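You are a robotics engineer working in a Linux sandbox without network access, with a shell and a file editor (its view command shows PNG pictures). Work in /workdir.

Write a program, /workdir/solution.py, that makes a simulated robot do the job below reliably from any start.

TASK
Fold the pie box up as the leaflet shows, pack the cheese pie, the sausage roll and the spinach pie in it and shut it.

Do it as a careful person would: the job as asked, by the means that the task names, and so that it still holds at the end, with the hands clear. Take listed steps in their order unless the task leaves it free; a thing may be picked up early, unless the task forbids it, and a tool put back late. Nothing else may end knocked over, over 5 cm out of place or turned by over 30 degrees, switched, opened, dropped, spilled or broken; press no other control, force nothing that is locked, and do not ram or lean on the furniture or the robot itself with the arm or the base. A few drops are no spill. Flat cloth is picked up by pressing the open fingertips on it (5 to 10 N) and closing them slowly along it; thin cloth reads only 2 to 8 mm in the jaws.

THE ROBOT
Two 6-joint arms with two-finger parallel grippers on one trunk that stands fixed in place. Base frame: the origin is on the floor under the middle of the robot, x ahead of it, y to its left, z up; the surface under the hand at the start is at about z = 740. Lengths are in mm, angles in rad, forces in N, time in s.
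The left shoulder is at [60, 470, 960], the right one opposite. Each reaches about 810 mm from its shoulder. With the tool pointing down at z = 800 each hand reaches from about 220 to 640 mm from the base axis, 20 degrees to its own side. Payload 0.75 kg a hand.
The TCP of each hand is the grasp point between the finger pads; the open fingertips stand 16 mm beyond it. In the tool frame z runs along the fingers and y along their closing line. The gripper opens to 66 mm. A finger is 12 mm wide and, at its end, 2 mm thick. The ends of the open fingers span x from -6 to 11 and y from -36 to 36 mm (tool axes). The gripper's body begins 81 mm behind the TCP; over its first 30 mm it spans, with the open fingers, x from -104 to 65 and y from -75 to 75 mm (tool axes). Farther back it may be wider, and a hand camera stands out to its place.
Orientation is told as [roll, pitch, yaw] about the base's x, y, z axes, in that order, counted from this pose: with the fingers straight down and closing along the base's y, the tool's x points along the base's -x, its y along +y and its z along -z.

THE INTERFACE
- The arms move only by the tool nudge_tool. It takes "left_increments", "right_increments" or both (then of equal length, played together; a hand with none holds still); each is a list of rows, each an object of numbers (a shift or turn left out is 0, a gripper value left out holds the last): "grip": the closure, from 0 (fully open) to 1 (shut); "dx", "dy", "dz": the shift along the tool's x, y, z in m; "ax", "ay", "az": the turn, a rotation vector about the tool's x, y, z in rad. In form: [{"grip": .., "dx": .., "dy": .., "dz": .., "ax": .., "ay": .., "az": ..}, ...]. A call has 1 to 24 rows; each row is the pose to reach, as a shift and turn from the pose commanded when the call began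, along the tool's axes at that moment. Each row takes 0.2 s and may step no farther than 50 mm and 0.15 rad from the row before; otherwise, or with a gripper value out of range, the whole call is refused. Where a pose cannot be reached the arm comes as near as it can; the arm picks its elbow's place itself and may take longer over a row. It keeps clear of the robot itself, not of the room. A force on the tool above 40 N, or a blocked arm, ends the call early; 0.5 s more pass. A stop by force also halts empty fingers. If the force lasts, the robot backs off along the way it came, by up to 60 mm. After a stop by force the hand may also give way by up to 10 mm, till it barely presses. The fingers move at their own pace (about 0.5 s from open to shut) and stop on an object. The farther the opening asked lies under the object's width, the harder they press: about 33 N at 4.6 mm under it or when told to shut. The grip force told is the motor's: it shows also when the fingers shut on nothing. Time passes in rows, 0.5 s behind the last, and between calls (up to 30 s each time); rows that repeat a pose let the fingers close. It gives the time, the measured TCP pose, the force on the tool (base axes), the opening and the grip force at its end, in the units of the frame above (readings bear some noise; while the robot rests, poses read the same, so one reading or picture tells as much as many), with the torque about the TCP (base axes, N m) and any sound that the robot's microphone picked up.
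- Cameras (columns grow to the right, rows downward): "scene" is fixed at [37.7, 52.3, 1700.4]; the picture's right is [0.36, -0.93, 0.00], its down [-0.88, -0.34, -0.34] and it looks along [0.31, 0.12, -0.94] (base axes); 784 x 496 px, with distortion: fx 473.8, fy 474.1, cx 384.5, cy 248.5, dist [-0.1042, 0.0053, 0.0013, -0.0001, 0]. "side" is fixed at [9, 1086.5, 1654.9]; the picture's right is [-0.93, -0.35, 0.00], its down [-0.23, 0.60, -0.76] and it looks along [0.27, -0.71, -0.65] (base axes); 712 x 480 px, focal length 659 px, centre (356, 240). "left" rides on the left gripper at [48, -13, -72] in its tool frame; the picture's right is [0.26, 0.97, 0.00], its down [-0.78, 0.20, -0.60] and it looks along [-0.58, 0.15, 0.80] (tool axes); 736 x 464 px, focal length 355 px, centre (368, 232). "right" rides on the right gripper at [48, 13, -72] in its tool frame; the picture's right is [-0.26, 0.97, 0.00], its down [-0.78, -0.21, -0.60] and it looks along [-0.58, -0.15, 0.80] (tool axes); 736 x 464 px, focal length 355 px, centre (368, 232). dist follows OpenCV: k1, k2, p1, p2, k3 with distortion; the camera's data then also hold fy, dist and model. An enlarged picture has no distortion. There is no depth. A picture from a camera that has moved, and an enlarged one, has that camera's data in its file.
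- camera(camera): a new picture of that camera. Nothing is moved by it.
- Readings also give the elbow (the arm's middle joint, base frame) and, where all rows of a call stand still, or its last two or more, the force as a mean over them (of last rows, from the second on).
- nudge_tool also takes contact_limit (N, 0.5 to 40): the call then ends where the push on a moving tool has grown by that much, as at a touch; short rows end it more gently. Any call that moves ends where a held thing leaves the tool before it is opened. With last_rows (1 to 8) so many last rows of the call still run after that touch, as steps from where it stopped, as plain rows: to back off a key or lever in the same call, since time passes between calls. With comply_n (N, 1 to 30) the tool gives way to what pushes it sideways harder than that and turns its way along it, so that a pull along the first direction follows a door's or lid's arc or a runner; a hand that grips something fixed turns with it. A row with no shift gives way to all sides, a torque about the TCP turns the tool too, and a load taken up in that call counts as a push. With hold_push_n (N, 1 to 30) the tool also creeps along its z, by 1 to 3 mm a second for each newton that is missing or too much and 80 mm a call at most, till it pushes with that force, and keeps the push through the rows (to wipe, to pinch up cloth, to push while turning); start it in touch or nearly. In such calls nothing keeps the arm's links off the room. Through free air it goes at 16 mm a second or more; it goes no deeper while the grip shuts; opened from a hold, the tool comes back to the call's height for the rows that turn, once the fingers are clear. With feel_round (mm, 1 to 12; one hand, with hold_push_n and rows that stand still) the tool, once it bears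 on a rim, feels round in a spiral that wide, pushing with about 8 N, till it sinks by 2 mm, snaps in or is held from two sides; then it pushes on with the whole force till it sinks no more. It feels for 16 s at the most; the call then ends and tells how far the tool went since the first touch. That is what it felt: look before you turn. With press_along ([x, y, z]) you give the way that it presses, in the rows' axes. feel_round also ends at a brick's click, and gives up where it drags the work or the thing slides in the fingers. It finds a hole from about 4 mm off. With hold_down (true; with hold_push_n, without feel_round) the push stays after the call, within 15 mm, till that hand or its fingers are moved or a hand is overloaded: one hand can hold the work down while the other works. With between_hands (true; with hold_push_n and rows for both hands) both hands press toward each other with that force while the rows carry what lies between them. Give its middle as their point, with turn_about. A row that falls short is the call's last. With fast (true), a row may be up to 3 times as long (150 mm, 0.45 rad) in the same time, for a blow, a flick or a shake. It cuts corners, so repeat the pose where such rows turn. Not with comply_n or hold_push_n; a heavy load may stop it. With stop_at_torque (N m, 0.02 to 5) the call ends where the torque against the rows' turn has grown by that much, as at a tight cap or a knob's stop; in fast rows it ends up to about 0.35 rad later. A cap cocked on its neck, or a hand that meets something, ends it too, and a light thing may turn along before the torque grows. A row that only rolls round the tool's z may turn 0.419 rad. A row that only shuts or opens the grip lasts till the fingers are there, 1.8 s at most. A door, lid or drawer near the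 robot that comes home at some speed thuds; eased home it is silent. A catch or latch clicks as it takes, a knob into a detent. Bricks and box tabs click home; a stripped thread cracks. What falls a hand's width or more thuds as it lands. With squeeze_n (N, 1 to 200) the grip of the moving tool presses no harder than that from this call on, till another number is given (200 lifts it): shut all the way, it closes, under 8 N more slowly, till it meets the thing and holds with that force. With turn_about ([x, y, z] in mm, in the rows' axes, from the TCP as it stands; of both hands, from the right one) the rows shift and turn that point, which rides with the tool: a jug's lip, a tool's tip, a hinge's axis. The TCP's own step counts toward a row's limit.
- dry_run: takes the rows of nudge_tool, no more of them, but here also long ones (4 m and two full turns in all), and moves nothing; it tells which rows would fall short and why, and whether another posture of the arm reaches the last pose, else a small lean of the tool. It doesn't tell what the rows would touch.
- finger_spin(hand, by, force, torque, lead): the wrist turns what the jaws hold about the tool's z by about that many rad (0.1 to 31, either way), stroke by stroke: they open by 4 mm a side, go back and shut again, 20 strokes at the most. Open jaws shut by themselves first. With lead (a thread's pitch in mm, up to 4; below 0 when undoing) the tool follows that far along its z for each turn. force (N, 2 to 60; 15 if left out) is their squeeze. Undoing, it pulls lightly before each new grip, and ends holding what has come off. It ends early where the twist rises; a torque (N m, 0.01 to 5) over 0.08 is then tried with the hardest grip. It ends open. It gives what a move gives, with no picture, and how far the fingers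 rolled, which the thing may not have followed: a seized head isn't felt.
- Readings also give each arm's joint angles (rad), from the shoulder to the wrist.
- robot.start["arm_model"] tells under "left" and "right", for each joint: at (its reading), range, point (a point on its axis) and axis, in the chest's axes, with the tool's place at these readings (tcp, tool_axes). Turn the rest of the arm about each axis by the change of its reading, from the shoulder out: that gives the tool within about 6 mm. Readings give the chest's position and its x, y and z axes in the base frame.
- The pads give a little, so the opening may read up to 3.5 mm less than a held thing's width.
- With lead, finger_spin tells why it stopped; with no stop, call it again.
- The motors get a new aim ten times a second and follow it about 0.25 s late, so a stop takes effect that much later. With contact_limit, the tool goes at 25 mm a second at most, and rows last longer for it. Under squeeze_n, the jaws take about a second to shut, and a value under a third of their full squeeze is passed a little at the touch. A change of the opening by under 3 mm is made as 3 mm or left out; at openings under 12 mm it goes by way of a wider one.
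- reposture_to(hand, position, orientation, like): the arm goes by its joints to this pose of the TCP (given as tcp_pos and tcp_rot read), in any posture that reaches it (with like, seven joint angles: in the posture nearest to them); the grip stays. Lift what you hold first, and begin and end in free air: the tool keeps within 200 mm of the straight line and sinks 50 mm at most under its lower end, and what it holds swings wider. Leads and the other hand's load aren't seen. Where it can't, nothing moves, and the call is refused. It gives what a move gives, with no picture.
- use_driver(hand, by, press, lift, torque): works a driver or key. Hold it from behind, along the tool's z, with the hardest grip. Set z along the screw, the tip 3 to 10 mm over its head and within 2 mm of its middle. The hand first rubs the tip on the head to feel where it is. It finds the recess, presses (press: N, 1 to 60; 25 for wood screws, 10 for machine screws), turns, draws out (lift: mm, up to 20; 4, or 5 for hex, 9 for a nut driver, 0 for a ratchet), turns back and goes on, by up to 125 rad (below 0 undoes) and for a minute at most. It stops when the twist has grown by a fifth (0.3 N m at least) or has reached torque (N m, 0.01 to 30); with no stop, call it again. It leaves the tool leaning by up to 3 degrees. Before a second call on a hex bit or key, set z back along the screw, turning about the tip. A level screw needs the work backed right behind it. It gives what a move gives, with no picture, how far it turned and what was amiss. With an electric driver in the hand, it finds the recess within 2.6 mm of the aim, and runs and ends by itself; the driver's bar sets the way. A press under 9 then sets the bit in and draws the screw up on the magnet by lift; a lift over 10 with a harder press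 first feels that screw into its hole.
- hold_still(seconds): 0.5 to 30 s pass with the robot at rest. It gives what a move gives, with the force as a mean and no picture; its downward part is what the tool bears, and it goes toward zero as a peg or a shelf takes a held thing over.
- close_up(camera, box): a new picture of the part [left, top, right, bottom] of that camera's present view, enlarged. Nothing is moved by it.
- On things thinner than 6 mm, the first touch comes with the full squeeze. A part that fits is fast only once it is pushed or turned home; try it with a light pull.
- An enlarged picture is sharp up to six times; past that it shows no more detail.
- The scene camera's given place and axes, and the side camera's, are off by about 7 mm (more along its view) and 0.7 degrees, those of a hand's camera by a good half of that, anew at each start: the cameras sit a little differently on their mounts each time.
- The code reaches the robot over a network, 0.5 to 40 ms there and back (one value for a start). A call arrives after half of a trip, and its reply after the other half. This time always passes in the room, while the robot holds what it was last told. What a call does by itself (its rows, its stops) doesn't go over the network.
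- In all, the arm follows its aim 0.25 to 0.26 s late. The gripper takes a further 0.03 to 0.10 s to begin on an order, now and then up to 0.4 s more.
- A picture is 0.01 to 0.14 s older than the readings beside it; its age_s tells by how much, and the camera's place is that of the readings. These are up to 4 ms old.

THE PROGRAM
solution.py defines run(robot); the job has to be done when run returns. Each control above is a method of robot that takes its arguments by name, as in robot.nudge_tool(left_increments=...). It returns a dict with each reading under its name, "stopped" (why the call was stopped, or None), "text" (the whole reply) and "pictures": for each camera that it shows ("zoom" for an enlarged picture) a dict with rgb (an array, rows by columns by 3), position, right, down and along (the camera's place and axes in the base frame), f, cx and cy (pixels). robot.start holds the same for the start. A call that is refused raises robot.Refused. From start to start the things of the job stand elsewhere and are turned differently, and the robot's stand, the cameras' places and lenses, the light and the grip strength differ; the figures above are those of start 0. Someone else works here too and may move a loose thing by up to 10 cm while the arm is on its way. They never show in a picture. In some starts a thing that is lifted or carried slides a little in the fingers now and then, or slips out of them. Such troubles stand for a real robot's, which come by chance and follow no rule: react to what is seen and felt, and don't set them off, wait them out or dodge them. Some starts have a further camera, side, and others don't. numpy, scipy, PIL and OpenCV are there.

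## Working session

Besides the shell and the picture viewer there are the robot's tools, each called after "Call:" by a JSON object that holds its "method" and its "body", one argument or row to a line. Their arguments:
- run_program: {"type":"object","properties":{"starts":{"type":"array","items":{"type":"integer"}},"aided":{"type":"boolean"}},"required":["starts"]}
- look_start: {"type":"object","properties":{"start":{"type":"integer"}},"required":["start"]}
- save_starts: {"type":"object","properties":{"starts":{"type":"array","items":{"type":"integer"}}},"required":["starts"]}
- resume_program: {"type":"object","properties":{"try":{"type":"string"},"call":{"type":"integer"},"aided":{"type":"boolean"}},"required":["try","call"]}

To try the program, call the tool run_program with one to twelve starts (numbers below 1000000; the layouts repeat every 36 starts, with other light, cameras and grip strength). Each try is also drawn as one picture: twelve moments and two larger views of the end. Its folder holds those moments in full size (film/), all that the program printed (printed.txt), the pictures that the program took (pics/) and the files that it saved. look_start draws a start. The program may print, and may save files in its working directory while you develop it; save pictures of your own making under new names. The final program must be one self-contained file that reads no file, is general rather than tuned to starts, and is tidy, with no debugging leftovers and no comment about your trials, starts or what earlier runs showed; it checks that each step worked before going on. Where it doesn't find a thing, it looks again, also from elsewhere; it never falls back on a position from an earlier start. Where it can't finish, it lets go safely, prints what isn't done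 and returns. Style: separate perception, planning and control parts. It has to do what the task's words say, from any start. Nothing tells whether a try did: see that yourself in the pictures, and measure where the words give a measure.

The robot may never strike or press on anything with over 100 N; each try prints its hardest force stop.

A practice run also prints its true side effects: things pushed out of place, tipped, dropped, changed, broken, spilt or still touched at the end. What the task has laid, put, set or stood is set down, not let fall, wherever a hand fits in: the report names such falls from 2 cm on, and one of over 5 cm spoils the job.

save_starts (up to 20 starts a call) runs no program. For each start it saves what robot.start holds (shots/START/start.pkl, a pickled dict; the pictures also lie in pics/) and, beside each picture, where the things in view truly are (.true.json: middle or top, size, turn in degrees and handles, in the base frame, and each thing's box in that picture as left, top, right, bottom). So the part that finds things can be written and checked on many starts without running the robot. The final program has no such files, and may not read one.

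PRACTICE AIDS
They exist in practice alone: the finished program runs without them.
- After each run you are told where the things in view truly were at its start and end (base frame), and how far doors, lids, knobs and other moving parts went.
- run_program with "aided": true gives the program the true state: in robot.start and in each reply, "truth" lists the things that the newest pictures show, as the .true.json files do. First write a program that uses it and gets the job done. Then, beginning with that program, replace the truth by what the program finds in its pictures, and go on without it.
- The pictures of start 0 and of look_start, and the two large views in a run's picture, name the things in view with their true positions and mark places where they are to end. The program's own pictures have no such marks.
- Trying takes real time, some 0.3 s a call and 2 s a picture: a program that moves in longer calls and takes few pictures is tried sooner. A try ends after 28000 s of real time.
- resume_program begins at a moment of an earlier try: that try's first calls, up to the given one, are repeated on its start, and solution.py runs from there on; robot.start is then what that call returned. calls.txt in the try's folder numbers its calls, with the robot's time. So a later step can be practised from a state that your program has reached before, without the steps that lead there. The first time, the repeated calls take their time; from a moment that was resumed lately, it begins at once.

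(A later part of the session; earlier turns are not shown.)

View /workdir/pics/m.png

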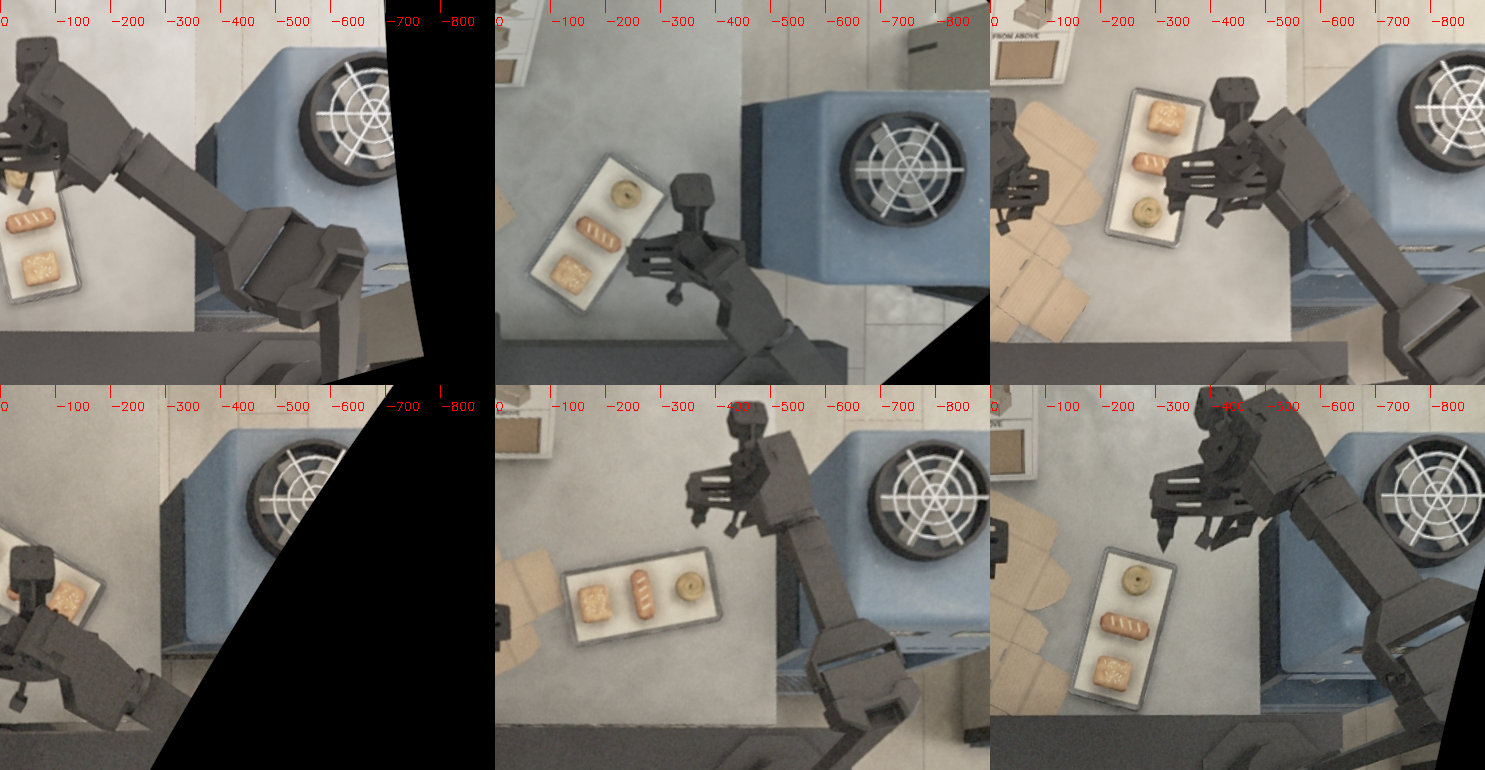

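```bash
cd /workdir && ls && wc -l src/*.py dev/hook.py && cat mk && cat lg
```

```text
__pycache__
dev
lg
mk
parts.py
pics
rec.pkl
runs
shots
show.py
solution.py
src
start0
t.py
   142 src/a_geo.py
    88 src/b_box.py
   121 src/c_arm.py
   128 src/d_space.py
   161 src/e_motion.py
   309 src/f_see.py
    69 src/g2_eyes.py
   172 src/g_find.py
   274 src/h_moves.py
   218 src/i_plan.py
   135 src/j_hands.py
   442 src/k_job.py
   109 dev/hook.py
  2368 total
#!/usr/bin/env python3
"""./mk [final] [truth] [stop=NAME] [from=RUN:CALL] [with=file]"""
import sys,glob,pickle,py_compile
a=dict((x.split('=',1)+[True])[:2] for x in sys.argv[1:])
s=''.join(open(f).read() for f in sorted(glob.glob('/workdir/src/*.py'),key=lambda f:f.replace('g2_','gz_')))
if 'final' not in a:
    state=None
    if 'from' in a:
        r,c=map(int,a['from'].split(':')); state=c,pickle.load(open(glob.glob('/workdir/runs/%03d_*/rec.pkl'%r)[0],'rb'))['states'][c]
    s+='\nTRUTH=%r; STOP=%r; STATE=%r\n'%('truth' in a,a.get('stop'),state)+open('/workdir/dev/hook.py').read()
    if 'with' in a: s+=open(a['with']).read()
out=a.get('out','/workdir/solution.py'); open(out,'w').write(s); py_compile.compile(out,doraise=True)
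#!/bin/bash
# lg RUN [pattern] : log lines;  V=1 shows the call traces too
d=$(ls -d runs/$(printf %03d $((10#$1)))_*); echo $d
if [ -n "$V" ]; then cat $d/log.txt; else grep -v "^    #" $d/log.txt; fi | sed -n "${2:-1,\$}p" | cut -c1-${W:-200}
```

Call:
{"method": "run_program", "body": {
  "starts": [0,5],
  "aided": true
}}

```text
start 0: the program ran to its end; ended at 374 s after 245 calls; force stops 0; side effects: none; picture: runs/062_start0/film.png
truly, at the start (base frame, mm): pie box middle [322.0, 276.0, 741.0], turned -76.0 degrees; cheese pie middle [302.0, -76.0, 754.0], turned -78.0 degrees; pie box inside top [326.0, 277.0, 742.0], turned -76.0 degrees; sausage roll middle [388.0, -57.0, 755.0], turned -78.0 degrees; spinach pie middle [474.0, -39.0, 754.0], turned -78.0 degrees; pastry tray middle [388.0, -57.0, 744.0], turned -78.0 degrees; pie box right inner wall middle [369.0, 91.0, 741.0], turned to 0.0 degrees (shut 90.0, open 0.0); pie box left back ear middle [380.0, 409.0, 741.0], turned to 0.0 degrees (shut 90.0, open 0.0); pie box right wall top middle [360.0, 124.0, 741.0], turned to 0.0 degrees (shut 90.0, open 0.0); pie box back wall middle [410.0, 298.0, 741.0], turned to -0.0 degrees (shut 90.0, open 0.0); pie box left outer wall middle [292.0, 395.0, 741.0], turned to -0.0 degrees (shut 90.0, open 0.0); pie box left lid wing middle [472.0, 424.0, 741.0], turned to 0.0 degrees (shut 90.0, open 0.0); pie box left wall top middle [284.0, 429.0, 741.0], turned to 0.0 degrees (shut 90.0, open 0.0); pie box right outer wall middle [352.0, 157.0, 741.0], turned to -0.0 degrees (shut 90.0, open 0.0); pie box right front ear middle [264.0, 144.0, 741.0], turned to -0.0 degrees (shut 90.0, open 0.0); pie box lid middle [496.0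, 320.0, 741.0], turned to -0.0 degrees (shut 90.0, open 0.0)
truly, at the end (base frame, mm): pie box middle [288.0, 226.0, 741.0], turned -93.0 degrees; cheese pie middle [302.0, -76.0, 754.0], turned -78.0 degrees; pie box inside top [292.0, 226.0, 742.0], turned -93.0 degrees; sausage roll middle [388.0, -57.0, 755.0], turned -78.0 degrees; spinach pie middle [474.0, -39.0, 754.0], turned -78.0 degrees; dehumidifier fan middle [480.0, -540.0, 910.0], turned to -0.0 degrees (shut 0.0, open 360.0); pie box left lid wing middle [452.0, 324.0, 812.0], turned to 0.0 degrees (shut 90.0, open 0.0); dehumidifier switch middle [352.0, -720.0, 915.0], turned to -0.0 degrees (shut 0.0, open 56.0); pie box left back ear middle [372.0, 335.0, 766.0], turned to 19.4 degrees (shut 90.0, open 0.0); pie box left inner wall middle [298.0, 417.0, 741.0], turned to 0.0 degrees (shut 90.0, open 0.0); pie box left wall top middle [296.0, 383.0, 741.0], turned to -0.0 degrees (shut 90.0, open 0.0); pie box left outer wall middle [295.0, 349.0, 741.0], turned to -0.0 degrees (shut 90.0, open 0.0); pie box left front ear middle [205.0, 345.0, 741.0], turned to 0.3 degrees (shut 90.0, open 0.0); pie box lid middle [446.0, 218.0, 811.0], turned to -0.7 degrees (shut 90.0, open 0.0); pie box tuck flap middle [516.0, 214.0, 860.0], turned to -0.0 degrees (shut 90.0, open 0.0); pie box back wall middle [373.0, 222.0, 760.0], turned to 35.5 degrees (shut 90.0, open 0.0)
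truly, parts that move: pie box right inner wall turns from 90 (shut) to 0 (open) degrees: 0 at the start, 0 to 0.1 on the way, 0 at the end; pie box left back ear turns from 90 (shut) to 0 (open) degrees: 0 at the start, 0 to 62.4 on the way, 19.4 at the end; pie box right wall top turns from 90 (shut) to 0 (open) degrees: 0 at the start, -0.1 to 0 on the way, -0 at the end; pie box back wall turns from 90 (shut) to 0 (open) degrees: -0 at the start, -0.1 to 88.8 on the way, 35.5 at the end; pie box left outer wall turns from 90 (shut) to 0 (open) degrees: -0 at the start, -0.1 to 0.4 on the way, -0 at the end; pie box left lid wing turns from 90 (shut) to 0 (open) degrees: 0 at the start, 0 to 0 on the way, 0 at the end; pie box left wall top turns from 90 (shut) to 0 (open) degrees: 0 at the start, -0.2 to 0 on the way, -0 at the end; pie box right outer wall turns from 90 (shut) to 0 (open) degrees: -0 at the start, -0 to 1.5 on the way, -0 at the end
Could not raise the back wall: the box has been moved
While clearing the hands: the left hand cannot reach [544. 477. 834.]
Could not raise the back wall: the ear has slipped from the jaws
Could not raise the back wall: the ear has slipped from the jaws
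Could not raise the back wall: the ear has slipped from the jaws
Not done: raise the back wall; raise the front wall; fold the right back ear in; fold the right front ear in; raise the right side; set the back wall upright; roll and lock the right side; fold the left back ear in; fold the left front ear in; raise the left side; roll and lock the left side; pack the cheese pie; pack the spinach pie; pack the sausage roll; fold the lid's left wing; fold the tuck flap; fold the lid's right wing; shut the lid

start 5: the program ran to its end; ended at 235 s after 162 calls; force stops 0; side effects: none; picture: runs/062_start5/film.png
truly, at the start (base frame, mm): pie box middle [319.0, 163.0, 741.0], turned -57.0 degrees; cheese pie middle [290.0, -148.0, 754.0], turned -124.0 degrees; pie box inside top [322.0, 165.0, 742.0], turned -57.0 degrees; sausage roll middle [363.0, -197.0, 755.0], turned -124.0 degrees; spinach pie middle [436.0, -247.0, 754.0], turned -124.0 degrees; pastry tray middle [363.0, -197.0, 744.0], turned -124.0 degrees; pie box front wall middle [243.0, 114.0, 741.0], turned to 0.0 degrees (shut 90.0, open 0.0); pie box right front ear middle [307.0, 19.0, 741.0], turned to -0.0 degrees (shut 90.0, open 0.0); pie box right outer wall middle [386.0, 60.0, 741.0], turned to -0.0 degrees (shut 90.0, open 0.0); pie box left front ear middle [182.0, 211.0, 741.0], turned to -0.0 degrees (shut 90.0, open 0.0); pie box left outer wall middle [252.0, 266.0, 741.0], turned to -0.0 degrees (shut 90.0, open 0.0); pie box back wall middle [395.0, 212.0, 741.0], turned to -0.0 degrees (shut 90.0, open 0.0); pie box right wall top middle [405.0, 31.0, 741.0], turned to 0.0 degrees (shut 90.0, open 0.0); pie box right inner wall middle [423.0, 3.0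, 741.0], turned to 0.0 degrees (shut 90.0, open 0.0); pie box left wall top middle [233.0, 295.0, 741.0], turned to 0.0 degrees (shut 90.0, open 0.0); pie box right back ear middle [456.0, 116.0, 741.0], turned to 0.0 degrees (shut 90.0, open 0.0)
truly, at the end (base frame, mm): pie box middle [418.0, 207.0, 741.0], turned -113.0 degrees; cheese pie middle [290.0, -148.0, 754.0], turned -124.0 degrees; pie box inside top [421.0, 205.0, 742.0], turned -113.0 degrees; sausage roll middle [363.0, -197.0, 755.0], turned -124.0 degrees; spinach pie middle [436.0, -247.0, 754.0], turned -124.0 degrees; dehumidifier fan middle [480.0, -640.0, 910.0], turned to -0.0 degrees (shut 0.0, open 360.0); pie box left lid wing middle [519.0, 279.0, 864.0], turned to 0.1 degrees (shut 90.0, open 0.0); pie box left front ear middle [382.0, 347.0, 742.0], turned to 1.0 degrees (shut 90.0, open 0.0); pie box tuck flap middle [479.0, 180.0, 948.0], turned to 0.0 degrees (shut 90.0, open 0.0); pie box left inner wall middle [494.0, 382.0, 742.0], turned to 0.9 degrees (shut 90.0, open 0.0); pie box left wall top middle [480.0, 351.0, 741.0], turned to 0.8 degrees (shut 90.0, open 0.0); pie box left outer wall middle [467.0, 320.0, 741.0], turned to 0.0 degrees (shut 90.0, open 0.0); pie box lid middle [476.0, 182.0, 862.0], turned to 1.1 degrees (shut 90.0, open 0.0); pie box front wall middle [335.0, 243.0, 741.0], turned to 0.5 degrees (shut 90.0, open 0.0); pie box left back ear middle [518.0, 288.0, 771.0], turned to 0.0 degrees (shut 90.0, open 0.0); pastry tray middle [363.0, -197.0, 744.0], turned -124.0 degrees
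truly, parts that move: pie box front wall turns from 90 (shut) to 0 (open) degrees: 0 at the start, 0 to 0.7 on the way, 0.5 at the end; pie box right front ear turns from 90 (shut) to 0 (open) degrees: -0 at the start, -0 to -0 on the way, 0 at the end; pie box right outer wall turns from 90 (shut) to 0 (open) degrees: -0 at the start, -0 to -0 on the way, 0 at the end; pie box left front ear turns from 90 (shut) to 0 (open) degrees: -0 at the start, -0 to 4.5 on the way, 1 at the end; pie box left outer wall turns from 90 (shut) to 0 (open) degrees: -0 at the start, -0 to 4.6 on the way, 0 at the end; pie box back wall turns from 90 (shut) to 0 (open) degrees: -0 at the start, -0 to 148 on the way, 87.1 at the end; pie box right wall top turns from 90 (shut) to 0 (open) degrees: 0 at the start, -0.1 to 0 on the way, -0 at the end; pie box right inner wall turns from 90 (shut) to 0 (open) degrees: 0 at the start, 0 to 0.1 on the way, 0 at the end
Could not raise the back wall: the blank does not slide to its place
```

```bash
cd /workdir && cat src/k_job.py
```

```text
class Hold:
    """A hand's hold on the box: the tool in the box's frame, the box's place on the table and how it is lifted from there."""

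    def __init__(self, grasp, flat):
        self.grasp, self.flat, self.lift = grasp, flat, Pose()

    @property
    def lifted(self):
        return self.lift.R[2, 2] < 0.999


def close_to(a, b, mm, degrees):
    shift, angle = a.gap(b)
    return shift < mm and angle < rad(degrees)


class Job:
    """Does the steps in their order. What is seen of the box tells which step is next, so a failed one is done again."""

    TRIES = 4

    def __init__(self, robot):
        self.world = World()
        self.hands = Hands(robot, self.world)
        self.eyes = Eyes(self.hands)
        self.planner = Planner(self.hands.arms, self.world)
        self.holds, self.locked = {}, set()
        self.surveyed, self.carried = False, None

    @property
    def box(self):
        return self.world.box

    @property
    def angles(self):
        return self.world.box.angles

    def steps(self):
        """Each step's name, whether it is done, and how it is done."""
        angles = self.angles if self.box else Box(Pose()).angles
        yield "find the things", self.surveyed, self.survey
        for wall in WALLS:
            yield "raise the %s wall" % wall, angles[wall] > 62, partial(self.raise_wall, wall)
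        for side in ("right", "left"):
            locked = side in self.locked
            for wall in WALLS:
                ear = "%s %s ear" % (side, wall)
                yield "fold the %s in" % ear, locked or angles[ear] > 70, partial(self.fold_ear, side, wall)
            yield "raise the %s side" % side, locked or angles[side + " outer"] > 35, partial(self.raise_side, side)
            if side == "right":
                yield "set the back wall upright", locked or angles["back"] > 83, self.square_back
            yield "roll and lock the %s side" % side, locked, partial(self.lock_side, side)
        for name in BERTHS:
            yield "pack the %s" % name, name in self.world.packed, partial(self.pack, name)
        yield "fold the lid's left wing", angles["left wing"] > 80, partial(self.fold_wing, "left")
        yield "fold the tuck flap", angles["tuck"] > 48, self.fold_tuck
        yield "fold the lid's right wing", angles["right wing"] > 80, partial(self.fold_wing, "right")
        yield "shut the lid", angles["lid"] > 84, self.shut

    def run(self):
        tries = Counter()
        while True:
            left = [(name, step) for name, done, step in self.steps() if not done]
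            if not left or tries[left[0][0]] >= self.TRIES:
                break
            name, step = left[0]
            tries[name] += 1
            self.attempt(name, step)
        self.clear_hands()
        print("Not done: " + "; ".join(name for name, _ in left) if left else "The box is folded, packed and shut.")

    def attempt(self, name, step):
        try:
            step()
        except (Trouble, self.hands.robot.Refused) as trouble:
            print("Could not %s: %s" % (name, trouble))
            self.recover()

    def clear_hands(self):
        """Sets down what is held, lets go and takes both hands out of the way, as far as that can be done."""
        moves = [self.put_back] + [partial(self.let_go, hand) for hand in list(self.holds)]
        moves += [partial(self.withdraw, hand) for hand in HANDS]
        for move in moves:
            try:
                move()
            except (Trouble, self.hands.robot.Refused) as trouble:
                print("While clearing the hands: %s" % trouble)
        self.holds = {}

    def withdraw(self, hand):
        hands = self.hands
        if np.abs(hands.goal[hand] - hands.arms[hand].home).max() > 0.05:
            hands.send({hand: hands.toward(hand, hands.arms[hand].q.copy(), 2)}, {hand: max(hands.width(hand), 26)},
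                       squeeze_n=200)
            try:
                hands.draw_back(hand, 50)
            finally:
                hands.home(hand)

    def put_back(self):
        """Sets a pastry that is still in the hand down where it was taken."""
        if self.carried is not None:
            (stroke, frame), self.carried = self.carried, None
            if self.hands.width(stroke.hand) > 15:
                self.hands.enter(stroke, frame, keep_grip=True)
                self.hands.send({stroke.hand: self.hands.line(stroke.hand, frame @ stroke.end + UP, step=12)})
                self.hands.jaws(stroke.hand, OPEN, 3, squeeze_n=200)

    def recover(self):
        self.clear_hands()
        if self.surveyed:
            try:
                self.look(doubt=20)
            except Trouble as trouble:
                print("While looking again: %s" % trouble)

    def survey(self):
        hands, world = self.hands, self.world
        hands.send({hand: hands.swing(hand, arm.home) for hand, arm in hands.arms.items()}, dict.fromkeys(HANDS, OPEN))
        view = self.eyes.table()
        fit = find_box([view], {}, {})
        if fit.agreement < 0.6:
            raise Trouble("the blank is not to be seen")
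        world.box = fit.box
        self.find_things(view)
        self.calibrate()
        self.find_things(self.eyes.table())
        self.surveyed = True

    def find_things(self, view):
        world, reach = self.world, np.vstack(outlines(self.box))
        leaflet = find_leaflet(view) or on_table(reach[:, 0].max(), 0, 0)
        world.leaflet = leaflet @ Pose((max(0, leaflet.inverse()(reach)[:, 0].max() + 4), 0, 0))
        world.near_edge = reach[:, 0].min()
        world.tray = find_tray(view)
        world.pastries = find_pastries(view, self.box, leaflet, list(PASTRIES))

    def calibrate(self):
        sightings = {}
        for hand in HANDS:
            sightings[hand] = []
            for q in self.planner.viewpoints(hand):
                self.hands.go(hand, q)
                sightings[hand] += filter(None, [self.eyes.sight_blank(hand, self.box)])
            self.hands.home(hand)
            if len(sightings[hand]) < 3:
                raise Trouble("the %s hand's camera does not see the blank well" % hand)
        fit = Fit([self.eyes.overhead(np.vstack(outlines(self.box)))], self.box, floating(15, 2), {}).solve()
        if not close_to(fit.box.pose, self.box.pose, 25, 4):
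            raise Trouble("the blank has been moved")
        self.eyes.scene, pose = calibrate(self.hands.arms, Sighting(fit, 0.1), sightings)
        self.world.box = Box(pose)

    def look(self, expected=None, doubt=0, pose_doubt=None):
        """Brings what is known of the box up to date; expected tells where creases should be that were worked on."""
        box = self.box.but(expected or {})
        doubts = {**{name: doubt for name in CREEP if doubt}, **dict.fromkeys(expected or (), 20)}
        if pose_doubt is None:
            pose_doubt = floating(4, 2.5) if any(hold.lifted for hold in self.holds.values()) else lying(8, 4)
        self.world.box = self.perceive(box, pose_doubt, doubts)

    def perceive(self, box, pose_doubt, doubts):
        fit = self.eyes.box(box, pose_doubt, doubts)
        if fit.agreement < 0.6:
            fit = self.eyes.box(box, lying(60, 20), doubts)
        if fit.agreement < 0.6:
            raise Trouble("the box is not where it should be")
        return fit.box

    def confirm(self):
        """Looks again once a hand has arrived, since the box may have been moved meanwhile."""
        before = self.box.pose
        self.look()
        if not close_to(before, self.box.pose, 12, 6):
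            raise Trouble("the box has been moved")

    def approach(self, plan):
        """Goes to the start of the stroke that plan makes from the creases' angles, and gives that stroke."""
        self.hands.enter(plan(self.angles), self.box.pose)
        self.confirm()
        return plan(self.angles)

    def take(self, hand, plan):
        """Pinches the box."""
        stroke = self.approach(plan)
        self.hands.perform(stroke, self.box.pose)
        self.hands.jaws(hand, 0, 2)
        self.holds[hand] = Hold(stroke.end, self.box.pose)

    def let_go(self, hand, distance=70):
        hold = self.holds.get(hand)
        if hold:
            if hold.lifted:
                self.move_box(hand, [hold.flat @ hold.lift, hold.flat])
            del self.holds[hand]
            self.hands.jaws(hand, 28, 2)
            self.hands.draw_back(hand, distance)

    def move_box(self, hand, poses):
        self.hands.glide(hand, *[pose @ self.holds[hand].grasp for pose in along_way(poses, 14)], rest=1)
        self.world.box = Box(poses[-1], self.angles)

    def carry(self, hand, station):
        """Takes the held box to its place for a step, lifted on the way as it is at the higher end."""
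        hold, goal = self.holds[hand], self.planner.place(station)
        if close_to(hold.flat @ hold.lift, goal @ station.lift, 13, 4.5):
            return
        self.hands.home(OTHER[hand])
        lift = min(hold.lift, station.lift, key=lambda pose: pose.R[2, 2])
        way = [pose @ lift for pose in self.planner.way(hold.flat, goal, lift)]
        self.move_box(hand, [hold.flat @ hold.lift] + way + [goal @ station.lift])
        hold.flat, hold.lift = goal, station.lift
        self.confirm()

    def slide(self, station):
        """Slides the flat-sided blank to its place for a step with a fingertip of each hand."""
        goal = self.planner.place(station)
        for _ in range(5):
            if close_to(self.box.pose, goal, 25, 8) and self.planner.suits(station, self.box.pose, 5):
                return
            way = [self.box.pose] + along_way(self.planner.way(self.box.pose, goal), 12)
            paths = {hand: self.planner.pad(hand, way) for hand in HANDS}
            paths = {hand: path for hand, path in paths.items() if len(path) > min(3, len(way) - 1)}
            if not paths:
                break
            count = min(len(path) for path in paths.values())
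            for hand, path in paths.items():
                self.hands.go(hand, self.hands.arms[hand].posture(path[0] + 27 * UP), 0)
            self.confirm()
            self.hands.drag({hand: path[:count] for hand, path in paths.items()})
            self.world.box = Box(way[count - 1], self.angles)
            self.look(pose_doubt=lying(25, 12))
        raise Trouble("the blank does not slide to its place")

    def pry_ear(self, wall):
        """The right hand pins the blank while the left hand lifts the wall's left ear off the table."""
        hands, ear = self.hands, "left %s ear" % wall
        hands.enter(prying(wall), self.box.pose)
        hands.perform(self.approach(lambda angles: pinning(wall)), self.box.pose)
        hands.pin("right", 22)
        for _ in range(3):
            self.look()
            hands.enter(prying(wall), self.box.pose)
            hands.perform(prying(wall), self.box.pose)
            hands.pry("left", self.box.pose((-143, WALLS[wall] * 85, 0)), -self.box.pose.R[:, 0], EAR_LENGTH)
            self.look({ear: 22})
            if self.angles[ear] > 15:
                break
        hands.unload("right", vec(0, -20, 50))
        hands.home("right")
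        if self.angles[ear] <= 15:
            raise Trouble("the ear stays flat")

    def raise_wall(self, wall):
        hands, ear = self.hands, "left %s ear" % wall
        self.slide(wall_station(wall, self.angles))
        if self.angles[ear] <= 15:
            self.pry_ear(wall)
        hands.home("right")
        stroke = self.approach(lambda angles: wall_raising(wall))
        hands.perform(stroke, self.box.pose, slice(1, 4))
        hands.jaws("left", 0)
        hands.perform(stroke, self.box.pose, slice(4, None))
        self.holds["left"] = hold = Hold(stroke.end, self.box.pose)
        self.look({wall: 88, ear: 0})
        if self.angles[wall] < 62:
            raise Trouble("the ear has slipped from the jaws")
        if wall == "back":
            self.carry("left", wall_station("front", self.angles))
        hands.perform(wall_creasing(wall), hold.flat, slice(1, -1))
        hands.wait(10)
        hands.perform(wall_creasing(wall), hold.flat, slice(-1, None))
        del self.holds["left"]
        hands.jaws("left", 28, 3)
        hands.draw_back("left", 50)
        self.world.box = self.box.but({wall: 85, ear: 0})
        hands.home("left")
        self.look({wall: 84, ear: 0}, pose_doubt=lying(15, 7))

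    def hold_for(self, side):
        """Has the other hand hold the box while a side is folded; gives that hand."""
        hand = OTHER[side]
        if hand not in self.holds:
            self.let_go(side)
            if side == "right":
                self.hands.home("right")
                self.take(hand, lambda angles: front_grip(angles["front"]))
                self.holds[hand].grasp = front_grip().end
                self.hands.glide(hand, self.box.pose @ front_grip().end, rest=1)
                self.world.box = self.box.but({"front": 90})
            else:
                self.hands.home("left")
                self.take(hand, lambda angles: side_grip("right"))
        return hand

    def fold_ear(self, side, wall):
        self.carry(self.hold_for(side), ear_station(side, self.angles))
        stroke = back_ear_folding(side, self.angles) if wall == "back" else front_ear_folding(side)
        self.sweep(stroke, -2, 8, {"%s %s ear" % (side, wall): 86})

    def sweep(self, stroke, pause, seconds, expected):
        """Makes a folding stroke, holding the crease at its farthest for a while so that it sets, and looks."""
        self.hands.enter(stroke, self.box.pose)
        self.hands.perform(stroke, self.box.pose, slice(1, pause))
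        self.hands.wait(seconds)
        self.hands.perform(stroke, self.box.pose, slice(pause, None))
        self.look(expected)

    def raise_side(self, side):
        self.carry(self.hold_for(side), raising_station(side, self.angles))
        self.sweep(side_raising(side), -4, 4, {side + " outer": 48})

    def square_back(self):
        self.carry(self.hold_for("right"), rolling_station("right", self.angles))
        self.let_go("left", 45)
        self.look({"front": 88})
        self.hands.perform(self.approach(back_squaring), self.box.pose, slice(1, 3))
        self.hands.jaws("left", 0)
        self.hands.perform(back_squaring(self.angles), self.box.pose, slice(3, None))
        self.hands.jaws("left", 0)
        self.hands.jaws("left", 26, 2)
        self.hands.glide("left", self.hands.meant("left") + 70 * UP)
        self.look({"back": 86})

    def lock_side(self, side):
        """Rolls the side's inner wall over the ears, squeezes it flat and presses its tabs into the floor's slots."""
        hands = self.hands
        self.carry(self.hold_for(side), rolling_station(side, self.angles))
        stroke, squeezing, clicks = side_rolling(side), self.box.pose @ side_locking(side), hands.clicks
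        hands.enter(stroke, self.box.pose)
        hands.perform(stroke, self.box.pose)
        hands.glide(side, squeezing, rest=5, width=0)
        hands.jaws(side, 0, 4, squeeze_n=6)
        q = hands.arms[side].q.copy()
        for force in (12, 17, 22, 28):
            if hands.clicks < clicks + 2:
                hands.bear(side, -force * UP, q, rows=2)
        hands.send({side: [hands.arms[side].q.copy()] * 3}, {side: 22}, squeeze_n=200)
        self.world.box = self.box.but({side + " " + part: 90 for part in ("outer", "top", "inner")})
        if hands.clicks < clicks + 2:
            raise Trouble("the tabs did not click home")
        self.locked.add(side)
        hands.draw_back(side, 70)
        self.look({"back": 90})

    def set_at(self, station):
        """Has the left hand slide the made-up box to its place for a step, unless it stands there."""
        for hand in list(self.holds):
            self.let_go(hand)
        goal = self.planner.place(station)
        if not (close_to(self.box.pose, goal, 25, 8) and self.planner.suits(station, self.box.pose, 5)):
            self.hands.home("right")
            self.take("left", lambda angles: turning_grip())
            self.carry("left", station)
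            self.let_go("left")
            self.hands.home("left")
            self.look()

    def find_pastries(self):
        view = self.eyes.table()
        self.world.tray = find_tray(view) or self.world.tray
        names = [name for name in PASTRIES if name not in self.world.packed]
        self.world.pastries = find_pastries(view, self.box, self.world.leaflet, names)

    def spot(self, hand, name):
        """Where the hand's camera shows a pastry that was last seen close by, or None."""
        pose = self.world.pastries[name]
        view = self.eyes.from_hand(hand, pose(PASTRIES[name].points * (2.5, 2.5, 1)))
        pose, share = fit_pastry(view, self.box, name, pose)
        return pose if share > 0.4 else None

    def pack(self, name):
        hands, hand, world, width = self.hands, "right", self.world, PASTRIES[name].width
        self.set_at(packing_station(self.angles))
        hands.home(*HANDS)
        self.find_pastries()
        if name not in world.pastries:
            raise Trouble("it is not to be seen")
        stroke, frame = self.planner.grasp(hand, name)
        hands.enter(stroke, frame)
        before, now = world.pastries[name], self.spot(hand, name)
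        if now is None or not close_to(before, now, 12, 15):
            raise Trouble("it has been moved")
        frame = now @ before.inverse() @ frame
        del world.pastries[name]
        hands.perform(stroke, frame)
        hands.jaws(hand, OPEN)
        self.carried = stroke, frame
        hands.jaws(hand, 0, 8, squeeze_n=4)
        hands.glide(hand, hands.meant(hand) + 90 * UP, step=20)
        self.feel(hand, width)
        stroke = placing(hand, name)
        hands.enter(stroke, self.box.pose, keep_grip=True)
        self.confirm()
        self.feel(hand, width)
        hands.perform(stroke, self.box.pose, keep_grip=True)
        self.feel(hand, width)
        hands.jaws(hand, hands.width(hand) + 12, 4)
        self.carried = None
        world.packed[name] = Pose((BERTHS[name].u, BERTHS[name].v, 2))
        hands.glide(hand, hands.meant(hand) @ Pose((0, 0, -25)), self.box.pose @ stroke.start, step=15, squeeze_n=200)
        hands.home(hand)
        self.look()

    def feel(self, hand, width):
        if not width - 16 < self.hands.width(hand) < width + 6:
            raise Trouble("it is not in the jaws as it should be")

    def hold_lid(self):
        if "right" not in self.holds:
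            self.set_at(lid_station(self.angles))
            self.take("right", lid_grip)

    def fold_wing(self, side):
        if side == "left":
            self.hold_lid()
        elif "left" not in self.holds:
            self.take("left", tuck_grip)
            self.let_go("right", 80)
        self.sweep(wing_folding(side, self.angles), -3, 8, {side + " wing": 90})

    def fold_tuck(self):
        self.hold_lid()
        self.sweep(tuck_folding(self.angles), -3, 0.5, {"tuck": 62})

    def shut(self):
        hands = self.hands
        self.set_at(lid_station(self.angles))
        hands.home("right")
        hands.perform(self.approach(shutting), self.box.pose)
        hands.wait(10)
        hands.glide("left", hands.meant("left") + 60 * UP, step=10)
        self.world.box = self.box.but({"lid": 90, "tuck": 88})
        hands.home("left")
        hands.wait(10)
        self.look({"lid": 90, "tuck": 88})


def run(robot):
    Job(robot).run()
```

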